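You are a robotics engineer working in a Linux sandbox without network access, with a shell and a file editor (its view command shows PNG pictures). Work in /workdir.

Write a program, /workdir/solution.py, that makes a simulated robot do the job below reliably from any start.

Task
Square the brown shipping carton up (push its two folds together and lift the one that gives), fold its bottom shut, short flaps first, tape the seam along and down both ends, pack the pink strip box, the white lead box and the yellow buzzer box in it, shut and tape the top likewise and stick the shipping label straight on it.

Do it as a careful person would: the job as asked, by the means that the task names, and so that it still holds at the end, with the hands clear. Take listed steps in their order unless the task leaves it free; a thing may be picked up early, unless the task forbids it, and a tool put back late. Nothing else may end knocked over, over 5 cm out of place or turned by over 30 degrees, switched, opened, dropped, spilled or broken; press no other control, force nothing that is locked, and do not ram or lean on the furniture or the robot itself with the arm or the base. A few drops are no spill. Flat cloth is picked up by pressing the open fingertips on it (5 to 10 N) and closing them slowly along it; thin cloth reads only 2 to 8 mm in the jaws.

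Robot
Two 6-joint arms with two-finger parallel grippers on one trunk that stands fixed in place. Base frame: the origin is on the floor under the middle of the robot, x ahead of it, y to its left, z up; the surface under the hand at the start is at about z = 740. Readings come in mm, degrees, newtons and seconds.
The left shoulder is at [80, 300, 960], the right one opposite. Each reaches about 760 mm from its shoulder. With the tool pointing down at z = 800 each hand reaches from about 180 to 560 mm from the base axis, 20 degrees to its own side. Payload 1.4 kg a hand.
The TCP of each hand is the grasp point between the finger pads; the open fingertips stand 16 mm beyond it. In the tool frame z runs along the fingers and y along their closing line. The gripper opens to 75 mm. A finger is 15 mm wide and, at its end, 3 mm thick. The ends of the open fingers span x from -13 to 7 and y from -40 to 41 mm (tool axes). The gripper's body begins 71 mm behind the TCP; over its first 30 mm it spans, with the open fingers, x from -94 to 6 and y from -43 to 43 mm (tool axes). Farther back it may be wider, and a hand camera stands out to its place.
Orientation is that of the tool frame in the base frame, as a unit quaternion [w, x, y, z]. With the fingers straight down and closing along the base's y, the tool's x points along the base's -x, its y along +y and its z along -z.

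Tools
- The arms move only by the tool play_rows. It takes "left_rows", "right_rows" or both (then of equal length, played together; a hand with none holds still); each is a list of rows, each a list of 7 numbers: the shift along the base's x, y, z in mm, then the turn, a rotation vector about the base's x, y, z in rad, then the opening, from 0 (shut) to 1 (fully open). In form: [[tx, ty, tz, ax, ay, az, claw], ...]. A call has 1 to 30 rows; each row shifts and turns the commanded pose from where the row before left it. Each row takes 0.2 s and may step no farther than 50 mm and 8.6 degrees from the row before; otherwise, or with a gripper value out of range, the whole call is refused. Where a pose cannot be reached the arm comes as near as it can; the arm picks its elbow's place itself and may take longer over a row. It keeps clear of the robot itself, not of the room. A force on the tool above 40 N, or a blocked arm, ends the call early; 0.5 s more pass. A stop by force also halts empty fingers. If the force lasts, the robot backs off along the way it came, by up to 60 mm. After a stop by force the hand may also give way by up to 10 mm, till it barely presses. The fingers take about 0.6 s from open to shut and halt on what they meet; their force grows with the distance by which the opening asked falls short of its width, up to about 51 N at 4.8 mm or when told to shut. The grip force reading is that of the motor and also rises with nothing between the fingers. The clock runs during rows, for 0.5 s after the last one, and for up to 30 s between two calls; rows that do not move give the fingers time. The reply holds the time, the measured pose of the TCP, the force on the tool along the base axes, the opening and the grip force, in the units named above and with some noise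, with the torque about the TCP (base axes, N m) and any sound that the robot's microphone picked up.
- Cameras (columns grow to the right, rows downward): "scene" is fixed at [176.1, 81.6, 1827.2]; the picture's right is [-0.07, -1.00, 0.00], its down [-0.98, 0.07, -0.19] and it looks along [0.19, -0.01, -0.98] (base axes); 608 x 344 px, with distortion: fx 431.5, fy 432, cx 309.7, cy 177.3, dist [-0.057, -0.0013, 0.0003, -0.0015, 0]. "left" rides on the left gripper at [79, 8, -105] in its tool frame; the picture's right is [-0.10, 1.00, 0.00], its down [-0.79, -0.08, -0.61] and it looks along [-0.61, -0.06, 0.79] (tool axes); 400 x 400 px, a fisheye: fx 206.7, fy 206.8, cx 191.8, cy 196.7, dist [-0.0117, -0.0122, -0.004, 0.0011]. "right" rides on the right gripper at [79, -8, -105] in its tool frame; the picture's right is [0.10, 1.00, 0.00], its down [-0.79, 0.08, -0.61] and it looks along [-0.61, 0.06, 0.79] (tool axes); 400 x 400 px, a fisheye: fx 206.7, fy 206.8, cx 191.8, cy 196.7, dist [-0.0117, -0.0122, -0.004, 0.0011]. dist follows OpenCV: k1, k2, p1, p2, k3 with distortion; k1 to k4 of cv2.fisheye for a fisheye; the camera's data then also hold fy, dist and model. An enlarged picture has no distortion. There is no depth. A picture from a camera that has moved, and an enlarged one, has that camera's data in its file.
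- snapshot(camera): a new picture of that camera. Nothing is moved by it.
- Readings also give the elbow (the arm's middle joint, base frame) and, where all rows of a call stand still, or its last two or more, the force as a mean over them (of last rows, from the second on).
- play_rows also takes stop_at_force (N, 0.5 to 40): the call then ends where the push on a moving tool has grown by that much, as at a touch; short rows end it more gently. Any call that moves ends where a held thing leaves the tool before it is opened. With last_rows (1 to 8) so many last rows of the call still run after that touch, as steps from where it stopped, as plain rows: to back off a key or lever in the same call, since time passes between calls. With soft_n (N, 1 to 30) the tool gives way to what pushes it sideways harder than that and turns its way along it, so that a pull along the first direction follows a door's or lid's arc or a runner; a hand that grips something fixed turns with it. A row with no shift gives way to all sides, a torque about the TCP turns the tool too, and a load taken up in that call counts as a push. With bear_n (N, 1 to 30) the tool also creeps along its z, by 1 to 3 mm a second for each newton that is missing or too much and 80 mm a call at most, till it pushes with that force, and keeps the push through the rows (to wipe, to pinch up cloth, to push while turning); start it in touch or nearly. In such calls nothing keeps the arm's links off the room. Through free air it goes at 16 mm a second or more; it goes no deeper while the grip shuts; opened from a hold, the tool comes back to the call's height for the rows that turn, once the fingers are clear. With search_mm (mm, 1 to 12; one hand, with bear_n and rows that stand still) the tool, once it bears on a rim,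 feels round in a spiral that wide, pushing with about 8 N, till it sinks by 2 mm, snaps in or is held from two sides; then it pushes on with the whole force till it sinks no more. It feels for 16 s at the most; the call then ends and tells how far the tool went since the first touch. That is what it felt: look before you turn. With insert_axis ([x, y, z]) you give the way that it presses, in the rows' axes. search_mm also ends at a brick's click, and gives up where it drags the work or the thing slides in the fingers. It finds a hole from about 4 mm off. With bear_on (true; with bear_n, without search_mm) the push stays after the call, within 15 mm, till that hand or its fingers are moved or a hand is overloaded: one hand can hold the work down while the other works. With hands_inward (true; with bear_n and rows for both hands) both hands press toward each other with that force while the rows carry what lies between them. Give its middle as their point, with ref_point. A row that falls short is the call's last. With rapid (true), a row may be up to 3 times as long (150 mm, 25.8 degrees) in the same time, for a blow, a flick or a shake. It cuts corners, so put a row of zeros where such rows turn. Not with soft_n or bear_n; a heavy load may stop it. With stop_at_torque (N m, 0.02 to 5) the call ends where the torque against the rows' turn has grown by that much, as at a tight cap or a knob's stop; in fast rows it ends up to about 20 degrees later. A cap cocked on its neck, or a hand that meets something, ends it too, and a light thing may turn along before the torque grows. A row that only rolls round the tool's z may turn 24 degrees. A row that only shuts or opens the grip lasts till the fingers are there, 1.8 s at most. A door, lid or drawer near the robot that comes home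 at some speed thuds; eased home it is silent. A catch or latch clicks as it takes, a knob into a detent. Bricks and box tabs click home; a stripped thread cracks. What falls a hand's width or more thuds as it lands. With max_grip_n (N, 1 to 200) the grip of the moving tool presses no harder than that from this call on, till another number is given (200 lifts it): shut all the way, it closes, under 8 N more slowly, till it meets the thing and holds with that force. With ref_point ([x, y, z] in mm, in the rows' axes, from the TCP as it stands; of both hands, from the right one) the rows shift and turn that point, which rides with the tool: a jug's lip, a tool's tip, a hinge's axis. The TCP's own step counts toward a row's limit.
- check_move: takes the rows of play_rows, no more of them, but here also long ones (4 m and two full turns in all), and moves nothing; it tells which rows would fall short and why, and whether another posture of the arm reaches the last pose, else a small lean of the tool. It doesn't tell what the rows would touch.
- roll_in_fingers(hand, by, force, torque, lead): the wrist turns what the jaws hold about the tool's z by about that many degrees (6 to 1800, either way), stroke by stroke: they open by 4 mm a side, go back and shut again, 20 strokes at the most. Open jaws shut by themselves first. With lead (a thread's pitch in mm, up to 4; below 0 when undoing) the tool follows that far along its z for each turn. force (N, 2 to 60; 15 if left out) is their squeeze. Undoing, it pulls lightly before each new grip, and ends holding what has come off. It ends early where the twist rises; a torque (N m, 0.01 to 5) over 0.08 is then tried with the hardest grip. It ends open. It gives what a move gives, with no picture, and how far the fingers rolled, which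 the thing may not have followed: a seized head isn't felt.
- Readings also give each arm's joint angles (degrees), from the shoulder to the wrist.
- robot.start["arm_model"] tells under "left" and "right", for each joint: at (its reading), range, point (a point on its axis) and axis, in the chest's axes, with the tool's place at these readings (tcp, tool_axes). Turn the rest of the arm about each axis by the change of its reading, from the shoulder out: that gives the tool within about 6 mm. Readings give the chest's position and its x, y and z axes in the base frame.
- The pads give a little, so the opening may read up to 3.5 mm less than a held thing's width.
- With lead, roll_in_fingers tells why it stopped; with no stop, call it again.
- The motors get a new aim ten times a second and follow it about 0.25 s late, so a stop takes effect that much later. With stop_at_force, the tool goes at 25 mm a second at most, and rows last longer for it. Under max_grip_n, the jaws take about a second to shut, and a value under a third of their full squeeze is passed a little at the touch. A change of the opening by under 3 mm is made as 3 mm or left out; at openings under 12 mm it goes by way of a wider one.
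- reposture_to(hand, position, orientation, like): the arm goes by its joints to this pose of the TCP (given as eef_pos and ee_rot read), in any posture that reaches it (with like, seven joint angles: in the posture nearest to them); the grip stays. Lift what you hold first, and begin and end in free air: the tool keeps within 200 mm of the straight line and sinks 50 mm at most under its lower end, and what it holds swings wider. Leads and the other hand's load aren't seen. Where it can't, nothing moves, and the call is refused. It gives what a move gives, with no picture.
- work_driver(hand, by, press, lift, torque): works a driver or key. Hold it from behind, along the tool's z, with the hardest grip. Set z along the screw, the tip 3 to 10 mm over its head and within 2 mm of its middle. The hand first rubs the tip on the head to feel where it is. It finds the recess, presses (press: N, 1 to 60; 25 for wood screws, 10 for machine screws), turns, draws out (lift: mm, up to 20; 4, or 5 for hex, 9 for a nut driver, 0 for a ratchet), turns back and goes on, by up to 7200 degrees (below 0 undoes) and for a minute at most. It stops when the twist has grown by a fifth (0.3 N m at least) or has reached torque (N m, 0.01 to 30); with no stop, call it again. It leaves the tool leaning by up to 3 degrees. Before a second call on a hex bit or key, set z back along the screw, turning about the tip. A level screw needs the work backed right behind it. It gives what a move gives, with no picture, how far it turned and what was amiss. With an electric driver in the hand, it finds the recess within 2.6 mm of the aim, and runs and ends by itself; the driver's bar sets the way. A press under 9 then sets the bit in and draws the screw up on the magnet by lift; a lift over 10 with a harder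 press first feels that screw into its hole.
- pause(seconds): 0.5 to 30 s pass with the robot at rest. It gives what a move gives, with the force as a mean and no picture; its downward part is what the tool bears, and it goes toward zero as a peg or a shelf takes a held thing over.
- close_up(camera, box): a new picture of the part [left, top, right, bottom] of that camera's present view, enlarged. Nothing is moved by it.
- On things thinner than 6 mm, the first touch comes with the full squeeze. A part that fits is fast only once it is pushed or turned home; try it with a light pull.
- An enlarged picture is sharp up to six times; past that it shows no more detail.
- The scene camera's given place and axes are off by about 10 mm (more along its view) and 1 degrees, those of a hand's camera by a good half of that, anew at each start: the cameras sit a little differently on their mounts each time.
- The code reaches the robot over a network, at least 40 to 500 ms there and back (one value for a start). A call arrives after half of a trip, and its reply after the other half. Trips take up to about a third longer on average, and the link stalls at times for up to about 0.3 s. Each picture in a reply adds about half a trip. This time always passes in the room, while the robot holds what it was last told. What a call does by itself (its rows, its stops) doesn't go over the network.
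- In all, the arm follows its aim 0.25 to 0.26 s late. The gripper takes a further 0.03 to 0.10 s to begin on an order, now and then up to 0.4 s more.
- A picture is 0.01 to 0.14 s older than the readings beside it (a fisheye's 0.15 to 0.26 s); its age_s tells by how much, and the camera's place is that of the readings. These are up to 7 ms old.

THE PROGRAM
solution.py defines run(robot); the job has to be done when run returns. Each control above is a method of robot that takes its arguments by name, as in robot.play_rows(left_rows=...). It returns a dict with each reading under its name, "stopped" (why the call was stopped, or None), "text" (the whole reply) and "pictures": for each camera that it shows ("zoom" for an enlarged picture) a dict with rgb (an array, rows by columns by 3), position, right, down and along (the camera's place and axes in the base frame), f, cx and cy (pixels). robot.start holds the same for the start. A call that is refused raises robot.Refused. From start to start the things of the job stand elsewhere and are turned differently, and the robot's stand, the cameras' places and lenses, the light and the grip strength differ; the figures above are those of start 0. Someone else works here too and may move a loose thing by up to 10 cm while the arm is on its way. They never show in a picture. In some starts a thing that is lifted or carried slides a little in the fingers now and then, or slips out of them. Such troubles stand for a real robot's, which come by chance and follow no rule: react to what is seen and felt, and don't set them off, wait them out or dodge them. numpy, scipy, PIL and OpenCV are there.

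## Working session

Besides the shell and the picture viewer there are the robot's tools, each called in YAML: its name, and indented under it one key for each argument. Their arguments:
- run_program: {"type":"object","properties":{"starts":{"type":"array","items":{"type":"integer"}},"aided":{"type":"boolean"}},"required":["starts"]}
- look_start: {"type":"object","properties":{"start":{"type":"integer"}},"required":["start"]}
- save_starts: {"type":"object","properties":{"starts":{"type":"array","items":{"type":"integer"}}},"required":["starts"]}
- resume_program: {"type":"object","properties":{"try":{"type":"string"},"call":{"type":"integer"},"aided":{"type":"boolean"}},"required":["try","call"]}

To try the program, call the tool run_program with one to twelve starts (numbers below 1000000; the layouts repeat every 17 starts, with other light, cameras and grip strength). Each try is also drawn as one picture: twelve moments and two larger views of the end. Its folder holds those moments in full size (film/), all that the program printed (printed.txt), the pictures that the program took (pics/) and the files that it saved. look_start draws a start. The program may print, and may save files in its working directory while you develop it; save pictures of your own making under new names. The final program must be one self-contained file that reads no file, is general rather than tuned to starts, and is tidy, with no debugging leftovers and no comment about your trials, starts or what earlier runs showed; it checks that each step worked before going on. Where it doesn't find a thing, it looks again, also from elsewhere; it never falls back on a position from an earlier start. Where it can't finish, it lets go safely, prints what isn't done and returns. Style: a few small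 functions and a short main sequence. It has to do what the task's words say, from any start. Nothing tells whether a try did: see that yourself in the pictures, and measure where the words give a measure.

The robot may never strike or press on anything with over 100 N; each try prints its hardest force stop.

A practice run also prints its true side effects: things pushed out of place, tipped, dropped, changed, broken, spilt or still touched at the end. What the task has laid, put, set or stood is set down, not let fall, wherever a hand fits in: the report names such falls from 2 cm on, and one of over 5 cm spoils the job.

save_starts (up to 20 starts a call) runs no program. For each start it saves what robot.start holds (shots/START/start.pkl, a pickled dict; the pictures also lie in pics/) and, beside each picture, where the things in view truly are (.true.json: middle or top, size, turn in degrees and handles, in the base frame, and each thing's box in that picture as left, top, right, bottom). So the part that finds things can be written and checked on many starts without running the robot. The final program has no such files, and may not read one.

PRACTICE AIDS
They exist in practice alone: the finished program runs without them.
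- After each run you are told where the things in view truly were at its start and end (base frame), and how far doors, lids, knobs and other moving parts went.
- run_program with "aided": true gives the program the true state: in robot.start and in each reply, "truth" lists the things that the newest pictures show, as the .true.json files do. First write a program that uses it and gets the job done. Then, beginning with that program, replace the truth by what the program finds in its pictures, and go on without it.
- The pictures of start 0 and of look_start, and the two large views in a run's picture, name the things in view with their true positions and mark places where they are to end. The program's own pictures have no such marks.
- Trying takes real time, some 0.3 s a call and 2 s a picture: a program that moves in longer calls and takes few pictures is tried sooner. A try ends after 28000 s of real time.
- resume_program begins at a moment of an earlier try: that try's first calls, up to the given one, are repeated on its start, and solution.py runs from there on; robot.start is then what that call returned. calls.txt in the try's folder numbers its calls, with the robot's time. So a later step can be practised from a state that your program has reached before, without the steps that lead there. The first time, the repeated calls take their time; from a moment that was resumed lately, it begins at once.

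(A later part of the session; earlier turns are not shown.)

```bash
cd /workdir; cat fin/job.py
```

```text
from fold import *

TAPE_RUN = {'up': [(126, -52, 25), (126, -34, 25), (126, -16, 25)],
            'over': [(132, -4, 25), (132, 22, 24), (112, 26, 23), (96, 24, 22), (94, 20, 22)],
            'first half': [(92, 14, 22), (65, 14, 21), (35, 14, 20), (5, 14, 18)],
            'second half': [(-25, 14, 6), (-60, 14, -10), (-92, 14, -25)],
            'edge': [(-104, 14, -30)],
            'round': [(-120, 22, -38), (-138, 16, -48), (-138, -16, -55), (-134, -22, -55)],
            'down': [(-126, -22, -55), (-126, -40, -55), (-126, -56, -55)],
            'cut': [(-132, -58, -28)],
            'away': [(-160, -72, -25)]}
TIPPING = [(0, 882), (15, 898), (30, 903), (45, 898), (60, 880), (72, 855), (80, 835), (82, 819)]


def taping_poses(S):
    run = [TAPE_RUN[part][-1] for part in ('second half', 'round', 'down', 'away')] + [(140, -52, 25)]
    return {'right': [gun_at(S, *step) @ GRIP_TO_TAPE for step in run], 'left': [end_tool(S, 'left', (80, 0, 3), 34), side_tool(S, (10, 100, 25))]}


def gun_room(S, blocks):
    """How far the running gun keeps from the room, the robot and the arm that holds the carton."""
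    start, end = ([gun_bulk(gun_at(S, *step)) for step in steps] for steps in ([(150, -52, 25)], TAPE_RUN['round'][1:3] + TAPE_RUN['down'][2:]))
    return min(clearance(np.vstack(start), blocks[1:]), clearance(np.vstack(end), blocks[1:], whole_arm('left', side_tool(S, (40, 50, 0)), 0)) + 12)


def run_gun(rig, S, part, pressing=NONE, speed=35):
    """Run the roller along a part of the seam, pressing with a force given in the carton's axes."""
    force = S[:3, :3] @ pressing
    bearing = {'right': unit(force)} if force.any() else None
    rig.firm({'right': [gun_at(S, *step) @ rig.arms['right'].hold for step in TAPE_RUN[part]]}, {'right': force}, bearing, speed=speed, spin=14 if part == 'cut' else 25)
    gunlog(rig, S, part)  #D


def hold_shut(rig):
    """Hold the long flaps down with the left hand and bring the gun before the carton's right end."""
    S = reach(rig, lambda S: {'left': end_tool(S, 'left', (80, 0, 68), 34)}, 1, 'near', 'far')
    rig.move({'left': end_tool(S, 'left', (80, 0, 20), 34)}, push={'left': -6 * Z}, speed=40)
    rig.move({'left': end_tool(S, 'left', (80, 0, 3), 34)}, {'left': 40 / 75}, {'left': -14 * Z}, speed=30)
    note_carton(rig, rig.carton.changed(near=90, far=90))
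    S = reach(rig, lambda S: {'right': gun_at(S, 160, -30, 25) @ rig.arms['right'].hold}, None, 'near', 'far')
    check(min(rig.carton.angles['near'], rig.carton.angles['far']) > 72, 'the long flaps are not held shut')
    return S


def lay_tape(rig, S):
    """Tape up the right end, along the seam and down the left end, and cut; the left hand makes way and holds the carton."""
    left = rig.arms['left']
    gunlog(rig, S, 'ready')  #D
    rig.move({'right': gun_at(S, 140, -52, 25) @ rig.arms['right'].hold})
    rig.settle('right')
    run_gun(rig, S, 'up', -5 * X, 25)
    run_gun(rig, S, 'over')
    run_gun(rig, S, 'first half', -5 * Z)
    rig.move({'left': [shifted(left.aim, 25 * Z), shifted(left.aim, 35 * Z + 70 * S[:3, 1]), side_tool(S, (-50, 135, 25))]}, {'left': 0}, {'left': NONE})
    run_gun(rig, S, 'second half', -5 * Z)
    rig.move({'left': [side_tool(S, (10, 100, 25)), side_tool(S, (40, 50, 25))]})
    rig.move({'left': side_tool(S, (40, 50, 0))}, push={'left': -12 * Z}, speed=40)
    run_gun(rig, S, 'edge', -5 * Z)
    run_gun(rig, S, 'round')
    run_gun(rig, S, 'down', 5 * X, 25)
    run_gun(rig, S, 'cut', 3 * X)
    rig.relax('right')
    run_gun(rig, S, 'away', speed=30)
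    rig.relax('right')
    rig.move({'left': [side_tool(S, (40, 55, 30)), side_tool(S, (-30, 130, 30))]}, push={'left': NONE})


def look_at_seam(rig):
    """Pictures of the seam and of both its ends."""
    S = rig.carton.S
    for hand in SIDE:
        bring_camera(rig, hand, apply(S, (-SIDE[hand] * 114, 0, -10)), S[:3, :3] @ unit((-SIDE[hand], 0, 0.6)))
    views = glance(rig, S[:3, 3])
    keep('seam', views, S=S, angles=rig.carton.angles)  #D
    return views


def tape_seam(rig):
    """Tape the seam that is uppermost, along it and down both ends."""
    usual = Carton(seam_frame(390, -80, rig.carton.S[2, 3], 45), **rig.carton.angles)
    slide_carton(rig, *site(rig, usual, taping_poses, (0, -8, 8, -16, 16, -24), gun_room))
    go_to_posture(rig, 'left')
    take_gun(rig)
    lift(rig, 'right', by=90 * Z)
    lay_tape(rig, hold_shut(rig))
    go_to_posture(rig, 'left')
    lift(rig, 'right', by=150 * Z)
    rig.travel('right', shifted(rig.things['gun'] @ rig.arms['right'].hold, 70 * Z))
    put(rig, 'gun', rig.things['gun'])
    see_carton(rig)
    look_at_seam(rig)
    see_carton(rig, 'near', 'far')
    check(min(rig.carton.angles['near'], rig.carton.angles['far']) > 70, 'the tape does not hold the seam')
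    note_carton(rig, rig.carton.changed(near=90, far=90))


def tipping_poses(S):
    frames = [pose((*S[:2, 3], z), S[:3, :3] @ turn(X, -angle)) for angle, z in TIPPING[::2] + TIPPING[-1:]]
    return {hand: [clamp_tool(K, hand, 15) for K in frames] for hand in SIDE}


def tip_over(rig):
    """Tip the carton on its side between both hands."""
    goal, will_do = site(rig, Carton(seam_frame(415, 0, BOTTOM_UP), **rig.carton.angles), tipping_poses)
    slide_carton(rig, goal, will_do)

    def clamps(K, out=0):
        return {hand: clamp_tool(K, hand, out) for hand in SIDE}
    K = reach(rig, lambda S: clamps(shifted(S, -51.5 * Z), 30), 0.73) @ pose(-51.5 * Z)
    rig.move(clamps(K, 12))
    rig.settle(*SIDE)
    rig.move(clamps(K), push={hand: SIDE[hand] * 10 * K[:3, 0] for hand in SIDE}, speed=30)
    note_carton(rig, Carton(pose((*goal[:2, 3], TABLE + 79), goal[:3, :3] @ turn(X, -90)) @ pose(50.5 * Z), **rig.carton.angles).turned_over())
    way = [pose((*G[:2, 3], z), G[:3, :3] @ turn(X, -angle)) for angle, z in TIPPING for G in [blend(K, goal, angle / 82)]]
    rig.move({hand: [clamps(G)[hand] for G in way] for hand in SIDE}, speed=60)
    status(rig, 'tipped')  #D
    rig.move({hand: [clamps(way[-1], 12)[hand], shifted(clamps(way[-1], 25)[hand], 20 * Z)] for hand in SIDE}, push=dict.fromkeys(SIDE, NONE), speed=60)
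    see_carton(rig)
    lift(rig, *SIDE, by=70 * Z)
    go_to_posture(rig, 'right')


def packing_tool(S, name, height=0):
    """The hand with a box at this height over its place in the carton; it leans, as it is wider than the box."""
    (along, lean), off, tilt = BOX_PLACES[name]
    aside = np.sign(lean) * np.interp(height, (48, 130), (16, 6))
    T = S @ pose((along, aside, BOXES[name][2] / 2 - 92 + height), turn(Z, 180)) @ box_grip(BOXES[name], off, tilt)
    T = about(T[:3, 3], S[:3, 1], np.interp(height, (85, 130, 180), (tilt, min(tilt, 0), min(tilt, -6))) - tilt) @ T
    return about(T[:3, 3] + 72 * Z, S[:3, 0], lean * np.interp(height, (48, 130), (1, 0))) @ T


def packing_poses(S):
    return {'left': [short_tool(S, 'left', 0)] + [packing_tool(S, name, 180) for name in BOXES], 'right': [short_tool(S, 'right', 0)]}


def packing_site(rig):
    return site(rig, Carton(seam_frame(385, 45, UPRIGHT), other=90), packing_poses)


def turn_over(rig):
    """Tip the carton on its side, then stand it on its bottom by a top flap."""
    if not rig.carton.angles['other']:
        tip_over(rig)
    if rig.carton.lies():
        stand_up(rig, packing_site(rig)[0], -5)
        rig.move({'left': rig.arms['left'].aim}, {'left': 0.7}, {'left': NONE}, rest=2)
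        lift(rig, 'left', by=-55 * rig.arms['left'].aim[:3, 2])
        see_carton(rig, *FLAPS)


def lower_box(rig, name):
    """Lower the held box to the carton's floor; tells whether it got there."""
    left = rig.arms['left']
    S = reach(rig, lambda S: {'left': packing_tool(S, name, 180)}, None)
    for height in (130, 85, 48, 22, -2):
        rig.move({'left': packing_tool(S, name, height)}, speed=70 if height > 30 else 35)
        rig.settle('left', tries=2 if height > 0 else 0)
        status(rig, 'down %d' % height, ['left'])  #D
        if left.at()[2, 3] > left.aim[2, 3] + 13:
            rig.move({'left': [packing_tool(S, name, back) for back in (48, 85, 130, 180) if back > height]})
            return False
    release(rig, name)
    del rig.things[name]
    rig.move({'left': [packing_tool(S, name, height) for height in (35, 85, 130, 175)]})
    return True


def fetch_box(rig, name):
    clear_site(rig)
    return pick(rig, name, packing_grip(rig, name, rig.things[name])[0])


def pack(rig):
    """Set the three boxes down side by side in the carton."""
    for name in BOX_PLACES:
        if name in rig.things:
            check(any(fetch_box(rig, name) for _ in range(4)), 'the %s box could not be picked up' % name)
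            check(any(lower_box(rig, name) for _ in range(3)), 'the %s box does not go into the carton' % name)
            see_carton(rig)
            boxlog(rig)  #D


def label_tool(S, grip, back, height):
    return S @ pose((-back, -33, height + 2), turn(Z, 180)) @ grip


def label_pull(F, azimuth, pitch):
    """The hand before the label's free end, on it, and peeling it off the feeder."""
    grip = F @ label_grip(azimuth, pitch)
    return [F @ label_grip(azimuth, pitch, -30), grip, shifted(grip, -25 * F[:3, 0] + 20 * Z), shifted(F @ label_grip(azimuth, pitch - 8), -40 * F[:3, 0] + 120 * Z)]


def take_label(rig):
    """Slide the carton to where it can be labelled, and pull the label off the feeder."""
    ways = itertools.product(range(-40, 41, 10), (30, 22, 38, 46))
    way, value = choose(ways, lambda w: 0.1 * abs(w[0]) + 0.2 * abs(w[1] - 30), lambda w: ease(rig, 'right', label_pull(rig.things['label'], *w), solid(rig, 'label'), 40))
    log('label grip', way, value)  #D
    grip = label_grip(way[0], way[1] + 2)
    usual = Carton(seam_frame(400, 20, UPRIGHT, 0), **rig.carton.angles)
    slide_carton(rig, *site(rig, usual, lambda S: {'right': [label_tool(S, grip, 23, 110), label_tool(S, grip, 0, 6), label_tool(S, grip, -50, 22)]}, range(-30, 31, 10)))
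    go_to_posture(rig, 'left')
    F = reach_thing(rig, 'right', 'label', label_grip(*way, -30), 40 / 75)
    check(F is not None, 'the label feeder has moved')
    rig.move({'right': F @ label_grip(*way)}, speed=40)
    rig.settle('right')
    rig.grip({'right': 0})
    rig.move({'right': label_pull(F, *way)[2:]}, speed=50)
    labellog(rig, 'up')  #D
    rig.arms['right'].carry('label', grip, [(*apply(grip, (-3, 0, z)), 42) for z in (40, 90)])


def stick_label(rig):
    """Lay the label on the top, along the seam, and press it on."""
    right = rig.arms['right']
    if right.load is None:
        take_label(rig)
    grip = right.hold
    S = reach(rig, lambda S: {'right': label_tool(S, grip, 23, 112)}, None)
    labellog(rig, 'over')  #D
    for back, height in ((23, 85), (15, 60), (5, 35), (0, 15), (0, 6)):
        rig.move({'right': label_tool(S, grip, back, height)}, speed=40)
        rig.settle('right')

    def dab(along, height):
        return aimed(apply(S, (along, -33, height + 5)), -68, 48)
    rig.travel('left', dab(-40, 40), 0)
    rig.move({'left': dab(-40, 0)}, push={'left': -7 * Z}, speed=30)
    rig.move({'right': label_tool(S, grip, 0, 11)}, {'right': 14 / 75})
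    rig.move({'right': shifted(label_tool(S, grip, 0, 22), -47 * unit(right.aim[:3, 2] * (1, 1, 0)))}, speed=30)
    right.carry(None)
    go_to_posture(rig, 'right')
    for along in (0, 40):
        lift(rig, 'left', by=14 * Z)
        rig.move({'left': dab(along, 14)})
        rig.move({'left': dab(along, 0)}, push={'left': -7 * Z}, speed=30)
        status(rig, 'dab', ['left'])  #D
    lift(rig, 'left')
    labellog(rig, 'end')  #D
    look_at_seam(rig)  #D


def withdraw(rig):
    for hand in SIDE:
        go_to_posture(rig, hand)


def attempt(rig, step, tries=4):
    """Do a step; after a mishap let go, look again and take the step up from where things stand."""
    for k in range(tries):
        try:
            if k and rig.carton is not None:
                find_carton(rig)
                for name in list(rig.things):
                    locate(rig, name)
            return step(rig)
        except (Failed, rig.robot.Refused) as mishap:
            log('MISHAP', mishap, 'call', DEV['n'])  #D
            let_go(rig)
            if k == tries - 1:
                raise Failed(mishap)


STEPS = [(survey, 'finding the things'), (erect, 'squaring the carton up'),
         (fold_bottom_short_flaps, "folding the bottom's short flaps"), (fold_long_flaps, "folding the bottom's long flaps"),
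         (tape_seam, 'taping the bottom'), (turn_over, 'turning the carton over'), (pack, 'packing the boxes'),
         (fold_top_short_flaps, "folding the top's short flaps"), (fold_long_flaps, "folding the top's long flaps"),
         (tape_seam, 'taping the top'), (put_gun_back, 'putting the tape gun back'), (stick_label, 'sticking the label on'),
         (withdraw, 'drawing the hands back')]


def run(robot):
    rig = Rig(robot)
    for k, (step, _) in enumerate(STEPS):
        try:
            attempt(rig, step)
        except Failed as mishap:
            print('Stopped, as %s. Not done: %s.' % (mishap, ', '.join(aim for _, aim in STEPS[k:])))
            return
```

```bash
cd /workdir; cat fin/fold.py
```

```text
from handle import *

BOTTOM_UP, UPRIGHT = TABLE + 178, TABLE + 103


def lip_hover(S):
    return lip_tool(S, 8, -28) @ pose((16, 0, -12))


def squaring_poses(S):
    carton = Carton(S, walls=2)
    folds, square = fold_tools(under(carton), 0, (10, 14)), carton.changed(walls=87).S @ pose(-50 * X)
    return {'left': [folds['left'], lip_hover(square), lip_hover(square @ pose(-18 * X)), lip_tool(square, 22)], 'right': [folds['right']]}


def pressing_tools(F, spots, up=0):
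    """Both hands on their spots on the flat carton whose middle is F."""
    places = {hand: apply(F, spot + up * Z) for hand, spot in spots.items()}
    return {hand: natural(hand, p, np.interp(np.linalg.norm(p - arm_base(hand)), (480, 600), (5, 24))) for hand, p in places.items()}


def draw_flat(rig):
    """Press on the flat carton with both hands and draw it to where it can be squared up."""
    S, will_do = site(rig, flat_carton(seam_frame(400, -35, TABLE, 5)), squaring_poses, (0, 7, -7, 14))
    goal = S @ inv(FLAT_OPENING)
    for _ in range(6):
        T, rise = flat_middle(rig.carton), 150 * np.sin(np.radians(rig.carton.angles['walls']))
        if will_do(T @ FLAT_OPENING):
            return
        far, angle = gap(T, goal)
        step = blend(T, goal, min(1, 45 / max(angle, 1)))
        across = turn(Z, azimuth_of(step[:3, :3] @ T[0, :3]) / -2) @ Y
        outward = np.clip(295 - T[0, 3] + 95 * abs(across[0]), 0, 60)
        spots = {hand: apply(inv(T), T[:3, 3] + SIDE[hand] * 95 * across + outward * X) + 4.5 * Z for hand in SIDE}
        reach(rig, lambda S: pressing_tools(flat_middle(rig.carton), spots, 50 + rise), 0, 'walls')
        T = flat_middle(rig.carton)
        rig.move(pressing_tools(T, spots, 10))
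        rig.settle(*SIDE)
        rig.move(pressing_tools(T, spots), push=dict.fromkeys(SIDE, -6 * Z), speed=15)
        note_carton(rig, flat_carton(step))
        for s in np.r_[np.linspace(0.15, 1, 3 + int(far / 50)), 1]:
            goals = pressing_tools(pose(blend(T, step, s)[:3, 3], blend(T, step, s * s)[:3, :3]), spots)
            ahead = {hand: (apply(P, TIP) - apply(rig.arms[hand].at(), TIP)) * (1, 1, 0) for hand, P in goals.items()}
            pushes = {hand: 3.5 * way / max(8, np.linalg.norm(way)) - 6 * Z for hand, way in ahead.items()}
            rig.firm({hand: [P] for hand, P in goals.items()}, pushes, dict.fromkeys(SIDE, Z), speed=60)
        status(rig, 'drawn')  #D
        rig.relax(*SIDE)
        rig.move({hand: arm.at() for hand, arm in rig.arms.items()}, push=dict.fromkeys(SIDE, NONE))
        lift(rig, *SIDE, by=(50 + rise) * Z)
        see_carton(rig, 'walls')
    raise Failed('the flat carton could not be drawn into place')


def span(rig):
    return np.linalg.norm(np.subtract(*(apply(arm.at(), TIP) for arm in rig.arms.values())))


def push_folds(rig, effort):
    """Stand a left finger behind one fold, push the other against it and lift that one as it gives."""
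    start = rig.carton.angles['walls'] * (rig.carton.angles['walls'] > 6)
    reach(rig, lambda S: fold_tools(under(rig.carton), start, (12, 14), 50), {'left': 0, 'right': 0.16}, 'walls')
    F, u = under(rig.carton), rig.carton.S[:3, 0]

    def push_to(angle, force):
        rig.move(fold_tools(F, angle), push={'left': force * u - 5 * Z, 'right': -force * turn(F[:3, 1], -0.33 * angle) @ u}, speed=40)
    rig.move(fold_tools(F, start, (7, 11), 14), speed=70)
    rig.settle(*SIDE)
    rig.move(fold_tools(F, start, (6, 10), 1.5), push={'left': -4 * Z, 'right': -1.5 * Z * (start == 0)}, speed=10)
    F = shifted(F, u * (apply(inv(F) @ rig.arms['left'].at(), TIP)[0] + 115))
    rig.move(fold_tools(F, start, (0, -4)), push={'left': 3 * u - 5 * Z, 'right': -4 * u - Z}, speed=25)
    status(rig, 'touch')  #D
    flat = span(rig)
    for angle, force in ((1, effort), (7, effort), (12, effort - 2), (18, 13), (25, 10), (45, 7), (70, 5), (86, 4)):
        if angle > start:
            push_to(angle, force)
            log('    span', angle, '%.0f' % (flat - span(rig)))  #D
        if angle == 45 and start == 0 and flat - span(rig) < 12:
            push_to(20, 3)
            push_to(4, 1)
            break
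    status(rig, 'squared')  #D
    rig.move({'left': rig.arms['left'].aim, 'right': shifted(rig.arms['right'].aim, -3 * Z)}, push={'left': -2 * Z, 'right': -0.5 * u - 6 * Z})
    rig.move({'left': shifted(rig.arms['left'].aim, -45 * u)}, push={'left': -Z}, speed=50)
    status(rig, 'left off')  #D
    lift(rig, 'left', by=-15 * u + 70 * Z)
    see_carton(rig, 'walls', walls=86 if angle > 45 else 2)


def square_up(rig):
    """Square the lying carton; the right hand ends holding its walls upright."""
    for effort in (20, 24, 27, 27):
        draw_flat(rig)
        push_folds(rig, effort)
        if rig.carton.angles['walls'] > 70:
            return
        lift(rig, 'right', by=30 * rig.carton.S[:3, 0] + 50 * Z)
        see_carton(rig, 'walls')
    raise Failed('the carton did not square up')


def caught_flap(rig, hand):
    """Whether the shut jaws have the card between them; from then on its loss is noticed."""
    arm = rig.arms[hand]
    status(rig, 'flap', [hand])  #D
    arm.least_width = 1.0 * (arm.claw == 0 and 1.5 < arm.width < 6)
    return arm.least_width > 0


def stand_up(rig, goal, along, leaving={}):
    """Take the lying carton by a place along its upper flap and stand it on the goal, while the other hand may leave it."""
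    left = rig.arms['left']
    reach(rig, lambda S: {'left': lip_hover(far_wall_frame(rig.carton) @ pose(along * X))}, 0.8, *(['walls'] if leaving else []))
    check(rig.carton.angles['walls'] > 60, 'the carton has fallen flat again')
    S = far_wall_frame(rig.carton) @ pose(along * X)
    pivot = apply(S, (0, -79, -103 if rig.carton.angles['other'] else -178))

    def tilted(angle, off):
        edge = apply(S, (0, 77, 77))
        return shifted(lip_tool(S, off), apply(about(pivot, S[:3, 0], -angle), edge) - edge)
    rig.move({'left': [shifted(lip_tool(S, 10, 0), -12 * S[:3, 0]), lip_tool(S, 22)]}, speed=50)
    rig.settle('left')
    rig.move({'left': tilted(1, 11)}, {'left': 26 / 75}, speed=60)
    rig.move({'left': [tilted(8, 6), tilted(16, 2), tilted(24, 0)], **leaving}, {'left': 0}, dict.fromkeys(leaving, NONE), speed=160)
    check(caught_flap(rig, 'left'), 'the flap was not caught')
    note_carton(rig, by_far_wall(goal, **{**rig.carton.angles, **({'walls': 40} if leaving else {})}))
    if leaving:
        rig.move({'right': shifted(rig.arms['right'].aim, 90 * S[:3, 0] + 40 * S[:3, 2] - 20 * Z), 'left': shifted(left.aim, 25 * Z)})
    first, last = left.aim, hang_tool(goal @ pose(along * X))
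    rig.move({'left': [shifted(blend(first, last, s), (46 * np.sin(np.pi * s) + 24 * s) * Z) for s in np.linspace(0, 1, 7)[1:]]})
    rig.settle('left')
    rig.grip({'left': 0}, max_grip_n=3)
    rig.move({'left': last}, speed=25)
    rig.settle('left', tries=2)
    rig.grip({'left': 0}, max_grip_n=200)
    status(rig, 'stood', ['left'])  #D


def erect(rig):
    """Square the flat carton and stand it on its top flaps."""
    if rig.carton.lies():
        clear_site(rig)
        square_up(rig)
        goal = site(rig, Carton(seam_frame(385, -40, BOTTOM_UP)), lambda S: {'left': [hang_tool(S @ pose(-50 * X)), flap_tool(S, 69)], 'right': [end_tool(S, 'right', (70, 81, 97), 42)]})[0]
        holding, u = rig.arms['right'].aim, rig.carton.S[:3, 0]
        stand_up(rig, goal, -50, {'right': [shifted(holding, 30 * u + 40 * Z), shifted(holding, 70 * u + 50 * Z)]})
        see_carton(rig, 'walls')


def overbend(rig):
    """Hand the standing carton to the right hand, and bend its corners past square so that they stay open."""
    left, right = rig.arms['left'], rig.arms['right']
    reach(rig, lambda S: {'right': end_tool(far_wall_frame(rig.carton), 'right', (70, 81, 97), 42)}, 0.5, 'walls')
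    S = far_wall_frame(rig.carton)
    rig.move({'right': end_tool(S, 'right', (40, 81, 46), 42)}, speed=60)
    rig.settle('right')
    rig.move({'right': end_tool(S, 'right', (40, 77, 46), 42)}, {'right': 0}, rest=3)
    check(caught_flap(rig, 'right'), 'the carton was not handed over')
    if left.least_width:
        rig.grip({'left': 40 / 75})
        rig.move({'left': [shifted(left.aim, S[:3, :3] @ by) for by in ((-35, 0, 40), (-80, -15, 55), (-130, -40, 55))], 'right': right.aim}, push={'left': NONE, 'right': -2 * Z})
    see_carton(rig, 'walls')
    S, walls = far_wall_frame(rig.carton), rig.carton.angles['walls']
    rig.travel('left', wall_tool(S, walls, 60, 40), 1)
    rig.move({'left': wall_tool(S, walls, 35), 'right': right.aim}, push={'right': -2 * Z})
    rig.settle('left')
    rig.move({'left': [wall_tool(S, angle) for angle in np.linspace(walls, 126, 12)]}, push={'left': 3 * S[:3, 0]}, speed=60)
    rig.move({'left': end_tool(S, 'left', (185, -28, 10), 48)}, push={'left': NONE}, speed=70)
    note_carton(rig, by_far_wall(S, walls=80))
    see_carton(rig, 'walls')
    check(rig.carton.angles['walls'] > 72, 'the carton does not stay square')


def fold_short_flaps(rig, *hands):
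    """Each hand pushes the short flap at its end in and down into the opening; tells whether they stay there."""
    reach(rig, lambda S: {hand: shifted(short_tool(far_wall_frame(rig.carton), hand, 0), 12 * Z) for hand in hands}, 0, 'walls', *hands)
    S = far_wall_frame(rig.carton)
    way = {hand: [short_tool(S, hand, k) for k in range(7)] for hand in hands}
    push = {hand: [S[:3, :3] @ turn(Y, SIDE[hand] * a) @ (SIDE[hand] * f, 0, 0) for f, a in ((4, 0), (5, 10), (4, 35), (3, 65), (3, 90), (3, 105))] for hand in hands}
    rig.move({hand: way[hand][0] for hand in hands})
    rig.settle(*hands)
    rig.move({hand: way[hand][1:4] for hand in hands}, push={hand: push[hand][:3] for hand in hands}, speed=22)
    short_by = max(-SIDE[hand] * apply(inv(S) @ rig.arms[hand].at(), TIP)[0] for hand in hands) - 70
    log('    short by %.0f' % short_by)  #D
    if short_by < 26:
        rig.move({hand: way[hand][4:] for hand in hands}, push={hand: push[hand][3:] for hand in hands}, speed=30)
        status(rig, 'short', hands)  #D
    away = ((75, 0, 25), (150, 10, 70)) if short_by < 26 else ((150, 30, 60),)
    rig.move({hand: [end_tool(S, hand, p, 42) for p in away] for hand in hands}, push=dict.fromkeys(hands, NONE), speed=70)
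    note_carton(rig, Carton(S, **{**rig.carton.angles, 'walls': 90, **dict.fromkeys(hands, 62)}))
    see_carton(rig, 'walls', *hands)
    return min(rig.carton.angles[hand] for hand in hands) > 42


def take_far_flap(rig):
    """Take the far flap with the left hand, leaning it out a little unless it is folded already."""
    for _ in range(3):
        if rig.arms['left'].least_width:
            return
        angle = rig.carton.angles['far'] if rig.carton.angles['far'] > 18 else -2
        S = reach(rig, lambda S: {'left': flap_tool(S, angle, 66, 140)}, 0.75, 'far')
        rig.move({'left': flap_tool(S, angle)}, speed=60)
        rig.settle('left')
        rig.grip({'left': 0})
        if not caught_flap(rig, 'left'):
            rig.move({'left': flap_tool(S, angle, 66, 140)}, {'left': 0.75})
    check(rig.arms['left'].least_width, 'the long flap was not caught')


def fold_bottom_short_flaps(rig):
    """One hand holds the carton by its far flap while the other folds the short flap at its end."""
    if rig.carton.angles['left'] < 42:
        overbend(rig)
        check(any(fold_short_flaps(rig, 'left') for _ in range(2)), 'a short flap did not fold')
    take_far_flap(rig)
    if rig.arms['right'].least_width:
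        rig.grip({'right': 0.8})
        rig.move({'right': [end_tool(rig.carton.S, 'right', p, 42) for p in ((70, 77, 80), (120, 68, 92), (160, 45, 85))]}, push={'right': NONE})
    for _ in range(3):
        if fold_short_flaps(rig, 'right'):
            return
        rig.move({'left': about(apply(rig.carton.S, (0, 77, 0)), rig.carton.S[:3, 0], -5) @ rig.arms['left'].aim}, push={'left': -3 * Z})
    raise Failed('a short flap did not fold')


def fold_top_short_flaps(rig):
    check(any(fold_short_flaps(rig, *SIDE) for _ in range(2)), 'a short flap did not fold')


def long_flap_poses(S):
    return {'left': [flap_tool(S, 0, 70, 155), flap_tool(S, 69), flap_tool(S, 66, 62, 150)],
            'right': [bridge_tool(S, (-52, -44, 2)), near_tool(S, -14, 60)]}


def fold_far_flap(rig):
    """Fold the far flap, which is in the left hand, while the right one keeps the short flaps down."""
    left, S = rig.arms['left'], rig.carton.S
    goal, will_do = site(rig, Carton(seam_frame(405, -55, S[2, 3]), **rig.carton.angles), long_flap_poses, (0, -5, -10))
    if not will_do(S):
        held = inv(S) @ left.aim
        note_carton(rig, Carton(goal, **rig.carton.angles))
        rig.firm({'left': [blend(S, goal, s) @ held for s in (0.3, 0.6, 1, 1)]}, speed=60)
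        rig.relax('left')
        S = see_carton(rig)
    if rig.carton.angles['far'] < 30:
        S = reach(rig, lambda S: {'right': bridge_tool(S, (20, -34, 100))}, 0)
        rig.move({'right': bridge_tool(S, (-50, -44, 55)), 'left': flap_tool(S)})
        rig.settle('right')
        rig.move({'right': bridge_tool(S, (-52, -44, 2))}, push={'right': -4 * Z}, speed=40)
        rig.move({'left': [flap_tool(S, angle) for angle in (14, 27, 40)]}, push={'left': NONE}, spin=14)
        rig.move({'right': [bridge_tool(S, (-40, -44, 40)), bridge_tool(S, (20, -44, 100))]}, push={'right': NONE})
    rig.move({'left': [flap_tool(S, angle) for angle in (52, 62, 69)]}, spin=14)
    status(rig, 'far', ['left'])  #D
    note_carton(rig, rig.carton.changed(far=68, left=89, right=89))


def push_near_flap(rig):
    """Push the near flap round its crease, as hard as it needs, while the left hand holds against it."""
    left, right = rig.arms['left'], rig.arms['right']
    S = reach(rig, lambda S: {'right': shifted(near_tool(S, -14, 60), 40 * Z)}, 1, 'far', 'near')
    check(rig.carton.angles['far'] > 45, 'the far long flap did not fold')
    rig.move({'right': near_tool(S, -14, 60)})
    rig.settle('right')
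    rig.move({'right': near_tool(S, 0, 60)}, speed=40)
    held, angle, force = inv(left.at()) @ S, 0, 6
    left.point = apply(held, (-20, 25, 19))
    for _ in range(14):
        across, down = force * np.cos(np.radians(angle)), force * np.sin(np.radians(angle)) + 1.5
        rig.move({'right': near_tool(S, angle + 8, 60), 'left': left.aim}, push={'right': across * S[:3, 1] - down * Z, 'left': (2 - across) * S[:3, 1]}, speed=40)
        tip = apply(inv(left.at() @ held) @ right.at(), TIP) + 39 * Y
        reached = np.degrees(np.arctan2(tip[1] + 5, tip[2]))
        log('    near', '%.0f %.0f' % (reached, force), tip)  #D
        angle, force = max(angle, reached), np.clip(force + 0.25 * (angle + 7 - reached), 4, 12)
        if angle > 46:
            break
    rig.move({'left': left.aim, 'right': near_tool(S, 62, 52)}, push={'left': NONE, 'right': 2 * S[:3, 1] - 8 * Z}, speed=40)
    left.point = TIP
    check(angle > 33, 'the near long flap did not fold')
    return see_carton(rig, 'far', near=65)


def fold_long_flaps(rig):
    """Fold the far flap over the short ones, push the near one after it and crease both."""
    if min(rig.carton.angles['near'], rig.carton.angles['far']) < 30:
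        take_far_flap(rig)
        fold_far_flap(rig)
        S = push_near_flap(rig)
        rig.grip({'left': 16 / 75})
        rig.move({'left': [flap_tool(S, 68, 58, 112), flap_tool(S, 66, 62, 150)]}, speed=40)
        rig.move({'right': end_tool(S, 'right', (-10, 0, 3), 34)}, {'right': 40 / 75}, {'right': -14 * Z}, speed=30, rest=3)
        rig.move({'right': [end_tool(S, 'right', p, 34) for p in ((0, 0, 40), (40, 0, 85))]}, push={'right': NONE})
        see_carton(rig, 'far', 'near', near=46, far=46)
        check(min(rig.carton.angles['near'], rig.carton.angles['far']) > 30, 'the long flaps did not fold')


def slide_carton(rig, goal, will_do):
    """Take the standing carton between the open jaws by two opposite edges and slide it to the goal."""
    def corners(S, out=0, up=0):
        return {hand: shifted(corner_tool(S, hand, out), up * Z) for hand in SIDE}

    def squeeze(S):
        return {hand: SIDE[hand] * 6 * S[:3, :3] @ unit((114, -79, 0)) for hand in SIDE}
    for _ in range(4):
        if will_do(rig.carton.S):
            return
        S = reach(rig, lambda S: corners(S, 42, 15), 0.75)
        rig.move(corners(S, 16))
        rig.settle(*SIDE)
        rig.move(corners(S), push=squeeze(S), speed=30)
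        way = [blend(S, goal, s) for s in np.linspace(0, 1, 7)[1:]]
        note_carton(rig, Carton(goal, **rig.carton.angles))
        rig.move({hand: [corners(G)[hand] for G in way] for hand in SIDE}, push={hand: [squeeze(G)[hand] for G in way] for hand in SIDE}, speed=60)
        rig.settle(*SIDE, within=3, tries=2)
        status(rig, 'slid')  #D
        rig.move({hand: [corners(goal, 16)[hand], corners(goal, 42, 15)[hand]] for hand in SIDE}, push=dict.fromkeys(SIDE, NONE), speed=60)
        see_carton(rig)
    check((gap(rig.carton.S, goal) < vec(35, 10)).all(), 'the carton could not be slid into place')
```

```bash
cd /workdir; cat fin/world.py fin/handle.py
```

```text
from hands import *
from cal import *
from track import *

PARK = (12, -18, 105, 65, 0, 0)
LOOKS = [(15, 12, 163, -62, -64, -85), (-61, 25, 145, -74, 38, -85), (-25, 58, 31, 69, -22, -107), (-64, 22, 72, 76, 36, -89),
         (-36, 17, 99, 49, -1, -27), (-14, 16, 100, 39, 0, 0), (-61, 54, 58, 75, 41, -16), (-28, 43, 38, 76, 8, 88),
         (-58, 26, 69, 77, 10, 103), (-64, -2, 160, -52, 44, 72), (5, 15, 158, -73, -58, 92), (21, -15, 135, 29, -60, 107),
         (9, -1, 120, 46, 1, 17)]
UNKNOWN_ROOM = {'things': (pose((0, 0, TABLE)), (2000, 2000, 78)), 'wall': (pose((0, 990, 1000)), (2000, 500, 1000)),
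                'leaflet': (pose((510, 0, TABLE), turn(Y, 30)) @ pose((200, 0, 150)), (200, 420, 170))}
BULK = {'flat': ((0, 0, 0), FLAT), 'gun': ((0, 0, 0), vec(307, 125, 58)), 'label': ((13, 0, -38), vec(142, 118, 78)),
        **{name: ((0, 0, 0), size) for name, size in BOXES.items()}}
NONE = np.zeros(3)
FAIR_FIT = 0.06


def go_to_posture(rig, hand, q=PARK):
    side = SIDE[hand]
    rig.travel(hand, chain(hand, vec(*q) * (side, 1, 1, 1, side, side))[0], 1, speed=220, spin=40)


def close_up(rig, point, radius):
    """The scene camera's enlarged picture of a place, in a list that is empty if it does not see the place."""
    middle, size = rig.scene.project(point), vec(*rig.scene.rgb.shape[1::-1])
    half = size / size[1] * radius * scale_at(rig.scene, point)
    low, high = (middle - half).clip(0, size), (middle + half).clip(0, size)
    return [rig.look('scene', np.r_[low, high])] if (high - low > half).all() else []


def glance(rig, point, radius=190):
    """Pictures of a place from all the cameras that face it."""
    views = close_up(rig, point, radius)
    for hand, arm in rig.arms.items():
        sight = apply(inv(arm.at()), point) - (79, 0, -105)
        if unit(sight) @ (-0.61, 0, 0.79) > 0.5 and np.linalg.norm(sight) < 560:
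            views.append(rig.look(hand))
    return views


def look_round(rig, hands, postures=LOOKS):
    views = []
    for hand in hands:
        for q in postures:
            go_to_posture(rig, hand, q)
            views.append(rig.look(hand))
        go_to_posture(rig, hand)
    return views


def remember(rig, name, T):
    shift, size = BULK[name]
    rig.things[name], rig.blocks[name] = T, (T @ pose(shift), size / 2)
    return T


def free_hands(rig):
    return [hand for hand, arm in rig.arms.items() if not arm.held and not arm.push.any() and (arm.claw > 0 or arm.width < 1)]


def bring_camera(rig, hand, point, facing=Z):
    """Bring a hand's camera to where it sees a place that faces this way."""
    def viewpoint(way):
        sight = slanted(*way[:2])
        R = axes(sight, x=turn(sight, way[2]) @ -Z) @ turn(Y, 18)
        return pose(point - way[3] * sight - R @ (79, 0, -105), R)
    ways = itertools.product(range(-180, 180, 20), (15, 35, 50, 62), (0, -40, 40, -80, 80), (230, 280, 340))
    way, value = choose(ways, lambda w: 25 * (1 + slanted(*w[:2]) @ facing) + 0.02 * w[3], lambda w: ease(rig, hand, [viewpoint(w)], solid(rig), 75))
    log('camera', hand, way, '%.0f %.2f' % (value, -slanted(*way[:2]) @ facing))  #D
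    if value > 0:
        rig.travel(hand, viewpoint(way), 1)


def searches(rig, near, radius):
    """Pictures for finding a thing, ever more thoroughly, each with the pose round which to search."""
    if near is not None:
        yield glance(rig, near[:3, 3], radius), near
        for hand in sorted(free_hands(rig), key=lambda hand: -SIDE[hand] * near[1, 3])[:1]:
            bring_camera(rig, hand, near[:3, 3])
            yield glance(rig, near[:3, 3], radius + 110), near
    views = look_round(rig, free_hands(rig), LOOKS[2:9]) + [rig.look('scene')]
    yield views, near
    yield views, None


def locate(rig, name):
    """Look at a thing again; if it is not where it was, look for it from elsewhere."""
    for views, near in searches(rig, rig.things.get(name), 200 if name in ('flat', 'gun') else 130):
        T = FINDERS[name](views, near, rig.edge)
        noted(rig, name, views, T)  #D
        if T is not None:
            return remember(rig, name, T)
    raise Failed('cannot find the ' + name)


def survey(rig):
    """Look round with all cameras, calibrate the robot by what they see, and find the room and the things."""
    rig.blocks = dict(UNKNOWN_ROOM)
    for hand in SIDE:
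        go_to_posture(rig, hand)
    rig.scene = rig.look('scene')
    views = [rig.scene]
    for place in ((740, 100, 880), (740, -100, 880), (390, 30, 745), (560, -380, 800), (450, 300, 770)):
        views += close_up(rig, vec(*place), 150)
    views += look_round(rig, SIDE)
    marks = calibrate(rig, [view for view in views if view.camera == 'scene' or np.abs(view.arms[view.camera].strain()).max() < 1.5])
    for arm in rig.arms.values():
        arm.aim = arm.at()
    rig.edge, rig.wall = find_table(views)
    rig.blocks = {'wall': (pose((0, rig.wall + 500, 1000)), (2000, 500, 1000)), 'leaflet': find_leaflet(marks)}
    found = {name: find(views, None, rig.edge) for name, find in FINDERS.items()}
    align(rig, views, found)  #D
    for name in sorted(found, key=lambda name: found[name] is None):
        locate(rig, name) if found[name] is None else remember(rig, name, found[name])
    rig.last_seen = flat_carton(rig.things.pop('flat'))
    note_carton(rig, rig.last_seen)
    del rig.blocks['flat']


def note_carton(rig, carton):
    rig.carton, rig.blocks['carton'] = carton, carton.block()
    return carton.S


def see_carton(rig, *loose, **angles):
    """Measure where the carton is, and those of its angles that may have changed."""
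    guess = rig.carton.changed(**angles)
    note_carton(rig, guess)
    views = glance(rig, guess.block()[0][:3, 3])
    carton, fit = track(views, guess, loose)
    tracked(rig, views, guess, loose, carton, fit)  #D
    check(fit > FAIR_FIT, 'the carton is not as it should be')
    rig.last_seen = carton
    return note_carton(rig, carton)


def find_carton(rig):
    """Search for the carton, which may be as it was last seen, as it was meant to be, or flat."""
    for views, near in searches(rig, rig.carton.block()[0], 260):
        flat = find_flat(views, None, rig.edge) if near is None and rig.last_seen.lies() else None
        guesses = [rig.carton, rig.last_seen] if flat is None else [flat_carton(flat)]
        loose = [('walls',) if guess.lies() else FLAPS + ('walls',) * (guess.angles['other'] == 0) for guess in guesses]
        carton, fit = max((track(views, *way) for way in zip(guesses, loose)), key=lambda found: found[1])
        tracked(rig, views, guesses[0], loose[0], carton, fit)  #D
        if fit > 2 * FAIR_FIT:
            rig.last_seen = carton
            return note_carton(rig, carton)
    raise Failed('cannot find the carton')


def solid(rig, *skip):
    return FIXED + [block for name, block in rig.blocks.items() if name not in skip]


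def ease(rig, hand, poses, blocks, width=30, held=()):
    """The least of the degrees that the joints keep from their ends and of the millimetres that the hand keeps from blocks."""
    least = np.inf
    for T in poses:
        least = min(least, rig.arms[hand].margin(T))
        if least > -5:
            spheres = balls(hand, joints_for(hand, T)[0], width, held)
            least = min(least, clearance(spheres, blocks[1:]) + 6, clearance(spheres[4:], blocks[:1]) + 6)
    return least


def choose(options, cost, worth, enough=10):
    """The option whose worth, counted up to what is enough, most exceeds its cost; and that worth."""
    best = (-np.inf, None, None)
    for option in sorted(options, key=cost):
        if enough - cost(option) <= best[0]:
            break
        value = min(enough, worth(option))
        best = max(best, (value - cost(option), option, value), key=lambda b: b[0])
    return best[1:]


def site(rig, usual, poses, swivels=(0,), further=lambda S, blocks: np.inf):
    """The place near the usual one at which a carton stands free and the hands best take their poses; and a test for places that will do."""
    blocks = solid(rig, 'carton', *BOXES)

    def worth(S):
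        rim = np.vstack([a + (np.roll(a, 1, 0) - a) * s for a in Carton(S, **usual.angles).corners() for s in (0, 0.5)])
        room = min(clearance(np.c_[rim, np.zeros(len(rim))], blocks[1:]) - 4, rim[:, 0].mean() - rig.edge - 70, further(S, blocks))
        return room if room < -15 else min(room, *(ease(rig, hand, own, blocks) for hand, own in poses(S).items()))
    changes = itertools.product(range(-80, 61, 10), range(-80, 61, 20), swivels)
    change, value = choose(changes, lambda c: 0.05 * np.linalg.norm(vec(*c) * (1, 1, 2)), lambda c: worth(slid(usual.S, c)))
    log('site', change, 'worth %.0f' % value)  #D
    goal = slid(usual.S, change)
    return goal, lambda S: (gap(S, goal) < vec(9, 3)).all() or (gap(S, goal) < vec(32, 9)).all() and worth(S) > value - 6


def reach(rig, poses, claw, *loose):
    """Bring the hands to their poses near the carton; they follow if it turns out to have moved."""
    for _ in range(4):
        S = rig.carton.S
        for hand, T in poses(S).items():
            rig.travel(hand, T, claw[hand] if isinstance(claw, dict) else claw)
        rig.settle(*poses(S))
        if (gap(S, see_carton(rig, *loose)) < vec(14, 7)).all():
            return rig.carton.S
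    raise Failed('the carton does not stay in place')


def reach_thing(rig, hand, name, hover, claw):
    """Bring a hand to its pose near a thing and look again; gives the thing's pose, or None if it has moved."""
    T = rig.things[name]
    rig.travel(hand, T @ hover, claw)
    rig.settle(hand)
    seen = locate(rig, name)
    if name in BOXES and seen[:3, 0] @ T[:3, 0] < 0:
        seen = remember(rig, name, slid(seen, (0, 0, 180)))
    return seen if (gap(T, seen) < vec(14, 10)).all() else None


def lift(rig, *hands, by=45 * Z):
    rig.relax(*hands)
    rig.move({hand: shifted(rig.arms[hand].aim, by) for hand in hands}, push=dict.fromkeys(hands, NONE))


def arrived(rig, hand):
    """Whether a hand that went down got to its aim, rather than onto something."""
    arm = rig.arms[hand]
    off = arm.at()[:3, 3] - arm.aim[:3, 3]
    log('    arrived', off)  #D
    return off[2] < 7 and np.hypot(*off[:2]) < 9
from world import *

GUN_BALLS = vec((-135, -17, 0, 22), (-95, -17, 0, 22), (-50, -17, 0, 25), (36, 8, 0, 58), (100, -30, 0, 30), (138, -48, 0, 28))
BOX_PLACES = {'white': ((-52, 14), 34, 10), 'yellow': ((61, 14), -26, -18), 'pink': ((0, -12), 0, -2)}
Handling = namedtuple('Handling', 'hand width claw squeeze hover height load')
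HANDLING = {'gun': Handling('right', 22, 0.75, 200, 80, 30, (GUN_BALLS, 4.7, (20, -5, 0), ROLLER)),
            **{name: Handling('left', size[1] - 1, 1, 25, 60, 52, ([(x * (size[0] / 2 - 25), 0, 0, 30) for x in (-1, 0, 1)], 1.5)) for name, size in BOXES.items()}}


def grip_ease(rig, name, T, grip, *ignored):
    """How easily the hand takes a thing at T with this grip."""
    how = HANDLING[name]
    return ease(rig, how.hand, [shifted(T @ grip, z * Z) for z in (0, how.hover)], solid(rig, name, *ignored), 75 * how.claw)


def pick(rig, name, grip):
    """Lift a thing off the table; tells whether the hand has it."""
    how = HANDLING[name]
    arm, T = rig.arms[how.hand], reach_thing(rig, how.hand, name, shifted(grip, how.hover * Z), how.claw)
    if T is None:
        return False
    for height in (30, 0):
        rig.move({how.hand: shifted(T @ grip, height * Z)}, speed=60)
        rig.settle(how.hand)
    if arrived(rig, how.hand):
        rig.grip({how.hand: 0}, max_grip_n=how.squeeze)
    status(rig, 'grip', [how.hand])  #D
    if abs(arm.width - how.width) > 5:
        rig.grip({how.hand: how.claw}, max_grip_n=200)
        lift(rig, how.hand, by=how.hover * Z)
        return False
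    arm.carry(name, grip, *how.load)
    arm.least_width = how.width - 12
    del rig.blocks[name]
    lift(rig, how.hand, by=how.height * Z)
    return True


def release(rig, name):
    """Take the weight off the hand and open it just enough."""
    how = HANDLING[name]
    arm = rig.arms[how.hand]
    arm.carry(None)
    rig.move({how.hand: shifted(arm.at(), Z)})
    rig.grip({how.hand: how.claw if name == 'gun' else (how.width + 14) / 75}, max_grip_n=200)


def put(rig, name, T):
    """Set a held thing down on the table."""
    how = HANDLING[name]
    goal = T @ rig.arms[how.hand].hold
    rig.travel(how.hand, shifted(goal, how.height * Z), speed=120)
    rig.move({how.hand: shifted(goal, 15 * Z)}, speed=70)
    rig.settle(how.hand)
    rig.move({how.hand: shifted(goal, -4 * Z)}, speed=30)
    release(rig, name)
    remember(rig, name, T)
    lift(rig, how.hand, by=how.hover * Z)
    locate(rig, name)


def let_go(rig):
    """Put back what the hands carry, open them and draw them back."""
    for hand, arm in rig.arms.items():
        if arm.load in HANDLING and arm.width < arm.least_width:
            T = arm.at() @ inv(arm.hold)
            remember(rig, arm.load, pose((*T[:2, 3], rig.things[arm.load][2, 3]), turn(Z, azimuth_of(T[:3, 0]))))
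            arm.carry(None)
        arm.least_width, arm.trim = 0.0, np.zeros(6)
    for hand, arm in sorted(rig.arms.items(), key=lambda item: item[1].load is not None):
        with suppress(Failed):
            rig.move({hand: arm.at()}, push={hand: NONE})
            if arm.load is None:
                rig.grip({hand: max(arm.claw, 0.25)}, max_grip_n=200)
            lift(rig, hand, by=40 * Z - 50 * arm.aim[:3, 2])
        with suppress(Failed):
            if arm.load in HANDLING:
                put(rig, arm.load, rig.things[arm.load])
            if arm.load is None:
                arm.carry(None)
                go_to_posture(rig, hand)


def packing_grip(rig, name, B):
    """The grip on a box at B with which it goes into the carton, and how easily the hand takes it."""
    grips = [pose(R=turn(Z, a)) @ box_grip(BOXES[name], *BOX_PLACES[name][1:]) for a in (0, 180)]
    return max(((grip, grip_ease(rig, name, B, grip)) for grip in grips), key=lambda g: g[1])


def out_of_the_way(name, B):
    corners = apply(B, CUBE * BOXES[name] / 2)
    return corners[:, 1].min() > 280 or corners[:, 0].min() > 570 and corners[:, 1].min() > 100


def parking(rig, name):
    """A grip on a box and a free place on the left, out of the carton's way, from which the box can be packed."""
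    size, B = BOXES[name], rig.things[name]
    others = [rig.blocks[other] for other in (*BOXES, 'carton') if other != name and other in rig.blocks]

    def grip_for(flip, off, tilt, side):
        grip = box_grip(size, off, tilt)
        return pose(R=turn(Z, flip)) @ about(grip[:3, 3], X, side) @ grip

    def spot_worth(spot):
        P = pose((*spot[:2], B[2, 3]), turn(Z, spot[2]))
        rim = apply(P, block(size))
        if not out_of_the_way(name, P) or rim[:, 0].min() < rig.edge + 10 or clearance(np.c_[rim, np.full(len(rim), 22)], others) < 0:
            return -99
        return min(packing_grip(rig, name, P)[1], grip_ease(rig, name, P, grip))
    grips = itertools.product((0, 180), (0, -20, 20), range(-60, 41, 10), (0, -12, 12))
    way, value = choose(grips, lambda g: 0.04 * abs(g[1]) + 0.06 * abs(g[2]) + 0.3 * abs(g[3]), lambda g: grip_ease(rig, name, B, grip_for(*g)))
    log('parking', name, way, '%.0f' % value)  #D
    if value > 0:
        grip = grip_for(*way)
        spots = itertools.product(range(240, 641, 20), range(310, 511, 15), range(0, 360, 20))
        spot, room = choose(spots, lambda s: 0.01 * np.hypot(s[0] - B[0, 3], s[1] - 400) + 0.5 * abs(np.sin(np.radians(s[2]))), spot_worth)
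        log('     to', spot, '%.0f' % room)  #D
        if room > 0:
            return grip, pose((*spot[:2], B[2, 3]), turn(Z, spot[2]))


def drag_box(rig, name):
    """Press on a box that the jaws cannot get round and draw it toward the open table."""
    size, B = BOXES[name], rig.things[name]
    by = 75 * unit(vec(430, 300, B[2, 3]) - B[:3, 3])

    def press(way):
        return aimed(apply(B, (size / 2 - (14, 12, 0)) * (*way[:2], 1)), *way[2:])
    ways = itertools.product((0, -1, 1), (0, -1, 1), range(0, 360, 45), (10, 30, 50), (0, -60, 60))
    way, value = choose(ways, lambda w: abs(w[0]) + abs(w[1]) + 0.05 * w[3], lambda w: ease(rig, 'left', [shifted(press(w), b) for b in (45 * Z, 8 * Z, by + 8 * Z)], solid(rig, name), 0))
    log('drag', name, way, '%.0f' % value)  #D
    check(value > -4, 'the %s box is out of reach' % name)
    rig.travel('left', shifted(press(way), 45 * Z), 0)
    rig.move({'left': shifted(press(way), 10 * Z)})
    rig.settle('left')
    rig.move({'left': press(way)}, push={'left': -4 * Z}, speed=15)
    rig.firm({'left': [shifted(press(way), s * by) for s in (0.3, 0.6, 1)]}, {'left': 2 * unit(by) - 4 * Z}, {'left': Z}, speed=50)
    lift(rig, 'left', by=70 * Z)
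    remember(rig, name, shifted(B, by))
    for other in BOXES.keys() & rig.things.keys():
        locate(rig, other)


def clear_site(rig):
    """Move the boxes that are in the carton's way, or that cannot be packed from where they are."""
    for _ in range(12):
        awkward = [name for name, B in rig.things.items() if name in BOXES and (not out_of_the_way(name, B) or packing_grip(rig, name, B)[1] < 3)]
        if not awkward:
            return
        plans = ((name, parking(rig, name)) for name in sorted(awkward, key=lambda name: -rig.things[name][1, 3]))
        name, plan = next(((name, plan) for name, plan in plans if plan), (awkward[0], None))
        if plan is None:
            drag_box(rig, name)
        elif pick(rig, name, plan[0]):
            put(rig, name, plan[1])
    raise Failed('the boxes could not be moved aside')


def gun_bulk(G):
    return np.c_[apply(G, GUN_BALLS[:, :3]), GUN_BALLS[:, 3]]


def turning_grip(rig, *places):
    """The grip by which the gun is best moved between these places."""
    grips = {tilt: tool((-58, -17, -6), slanted(0, tilt), x=-X, point=NONE) for tilt in range(25, 51, 5)}
    return grips[choose(grips, lambda tilt: 0.1 * tilt, lambda tilt: min(rig.arms['right'].margin(shifted(G @ grips[tilt], z * Z)) for G in places for z in (0, 80)))[0]]


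def shift_gun(rig, goal, grip):
    """Set the gun, which lies on its side, down elsewhere."""
    if pick(rig, 'gun', grip):
        G = rig.things['gun']
        rig.gun_home = G if rig.gun_home is None else rig.gun_home
        rig.move({'right': [shifted(blend(G, goal, s) @ grip, 30 * Z) for s in (0.25, 0.5, 0.75, 1)]})
        put(rig, 'gun', goal)


def gun_stand(rig, turning):
    """A place near the gun from which the hand can take it the way that taping needs; None if its present place will do."""
    home, blocks = rig.things['gun'], solid(rig, 'gun', 'carton')

    def worth(change, grips=(turning, GRIP_TO_TAPE)):
        G = slid(home, change)
        parts = gun_bulk(G)
        fits = min(-315 - (parts[:, 1] + parts[:, 3]).max(), parts[3, 0] - rig.edge - 70, parts[2, 0] - rig.edge, parts[:, 1].min() - rig.wall + 1270) + 10
        fits = min(fits, clearance(parts, blocks[1:]) - 5, *(clearance(gun_bulk(blend(home, G, s)), blocks[1:]) - min(5, clearance(gun_bulk(home), blocks[1:])) + 10 for s in (0.2, 0.4, 0.7)))
        return fits if fits < 0 else min(fits, *(grip_ease(rig, 'gun', G, grip, 'carton') for grip in grips))
    here = worth((0, 0, 0), [GRIP_TO_TAPE])
    if here < 1:
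        change, value = choose(itertools.product(range(-220, 81, 20), range(-140, 161, 20), range(-20, 91, 10)), lambda c: 0.02 * np.linalg.norm(c), worth)
        log('gun stand', change, '%.0f -> %.0f' % (here, value))  #D
        return slid(home, change) if value > here + 8 else None


def take_gun(rig):
    """Pick the gun up the way that taping needs, after turning it on the table if need be."""
    for _ in range(7):
        turning = turning_grip(rig, rig.things['gun'])
        stand = gun_stand(rig, turning)
        if stand is not None:
            shift_gun(rig, stand, turning)
        elif pick(rig, 'gun', GRIP_TO_TAPE):
            rig.gun_home = rig.things['gun'] if rig.gun_home is None else rig.gun_home
            return
    raise Failed('the tape gun could not be picked up')


def put_gun_back(rig):
    for _ in range(5):
        if rig.gun_home is None or (gap(rig.things['gun'], rig.gun_home) < vec(20, 10)).all():
            return
        shift_gun(rig, rig.gun_home, turning_grip(rig, rig.gun_home, rig.things['gun']))
    raise Failed('the tape gun is not back in its place')
```

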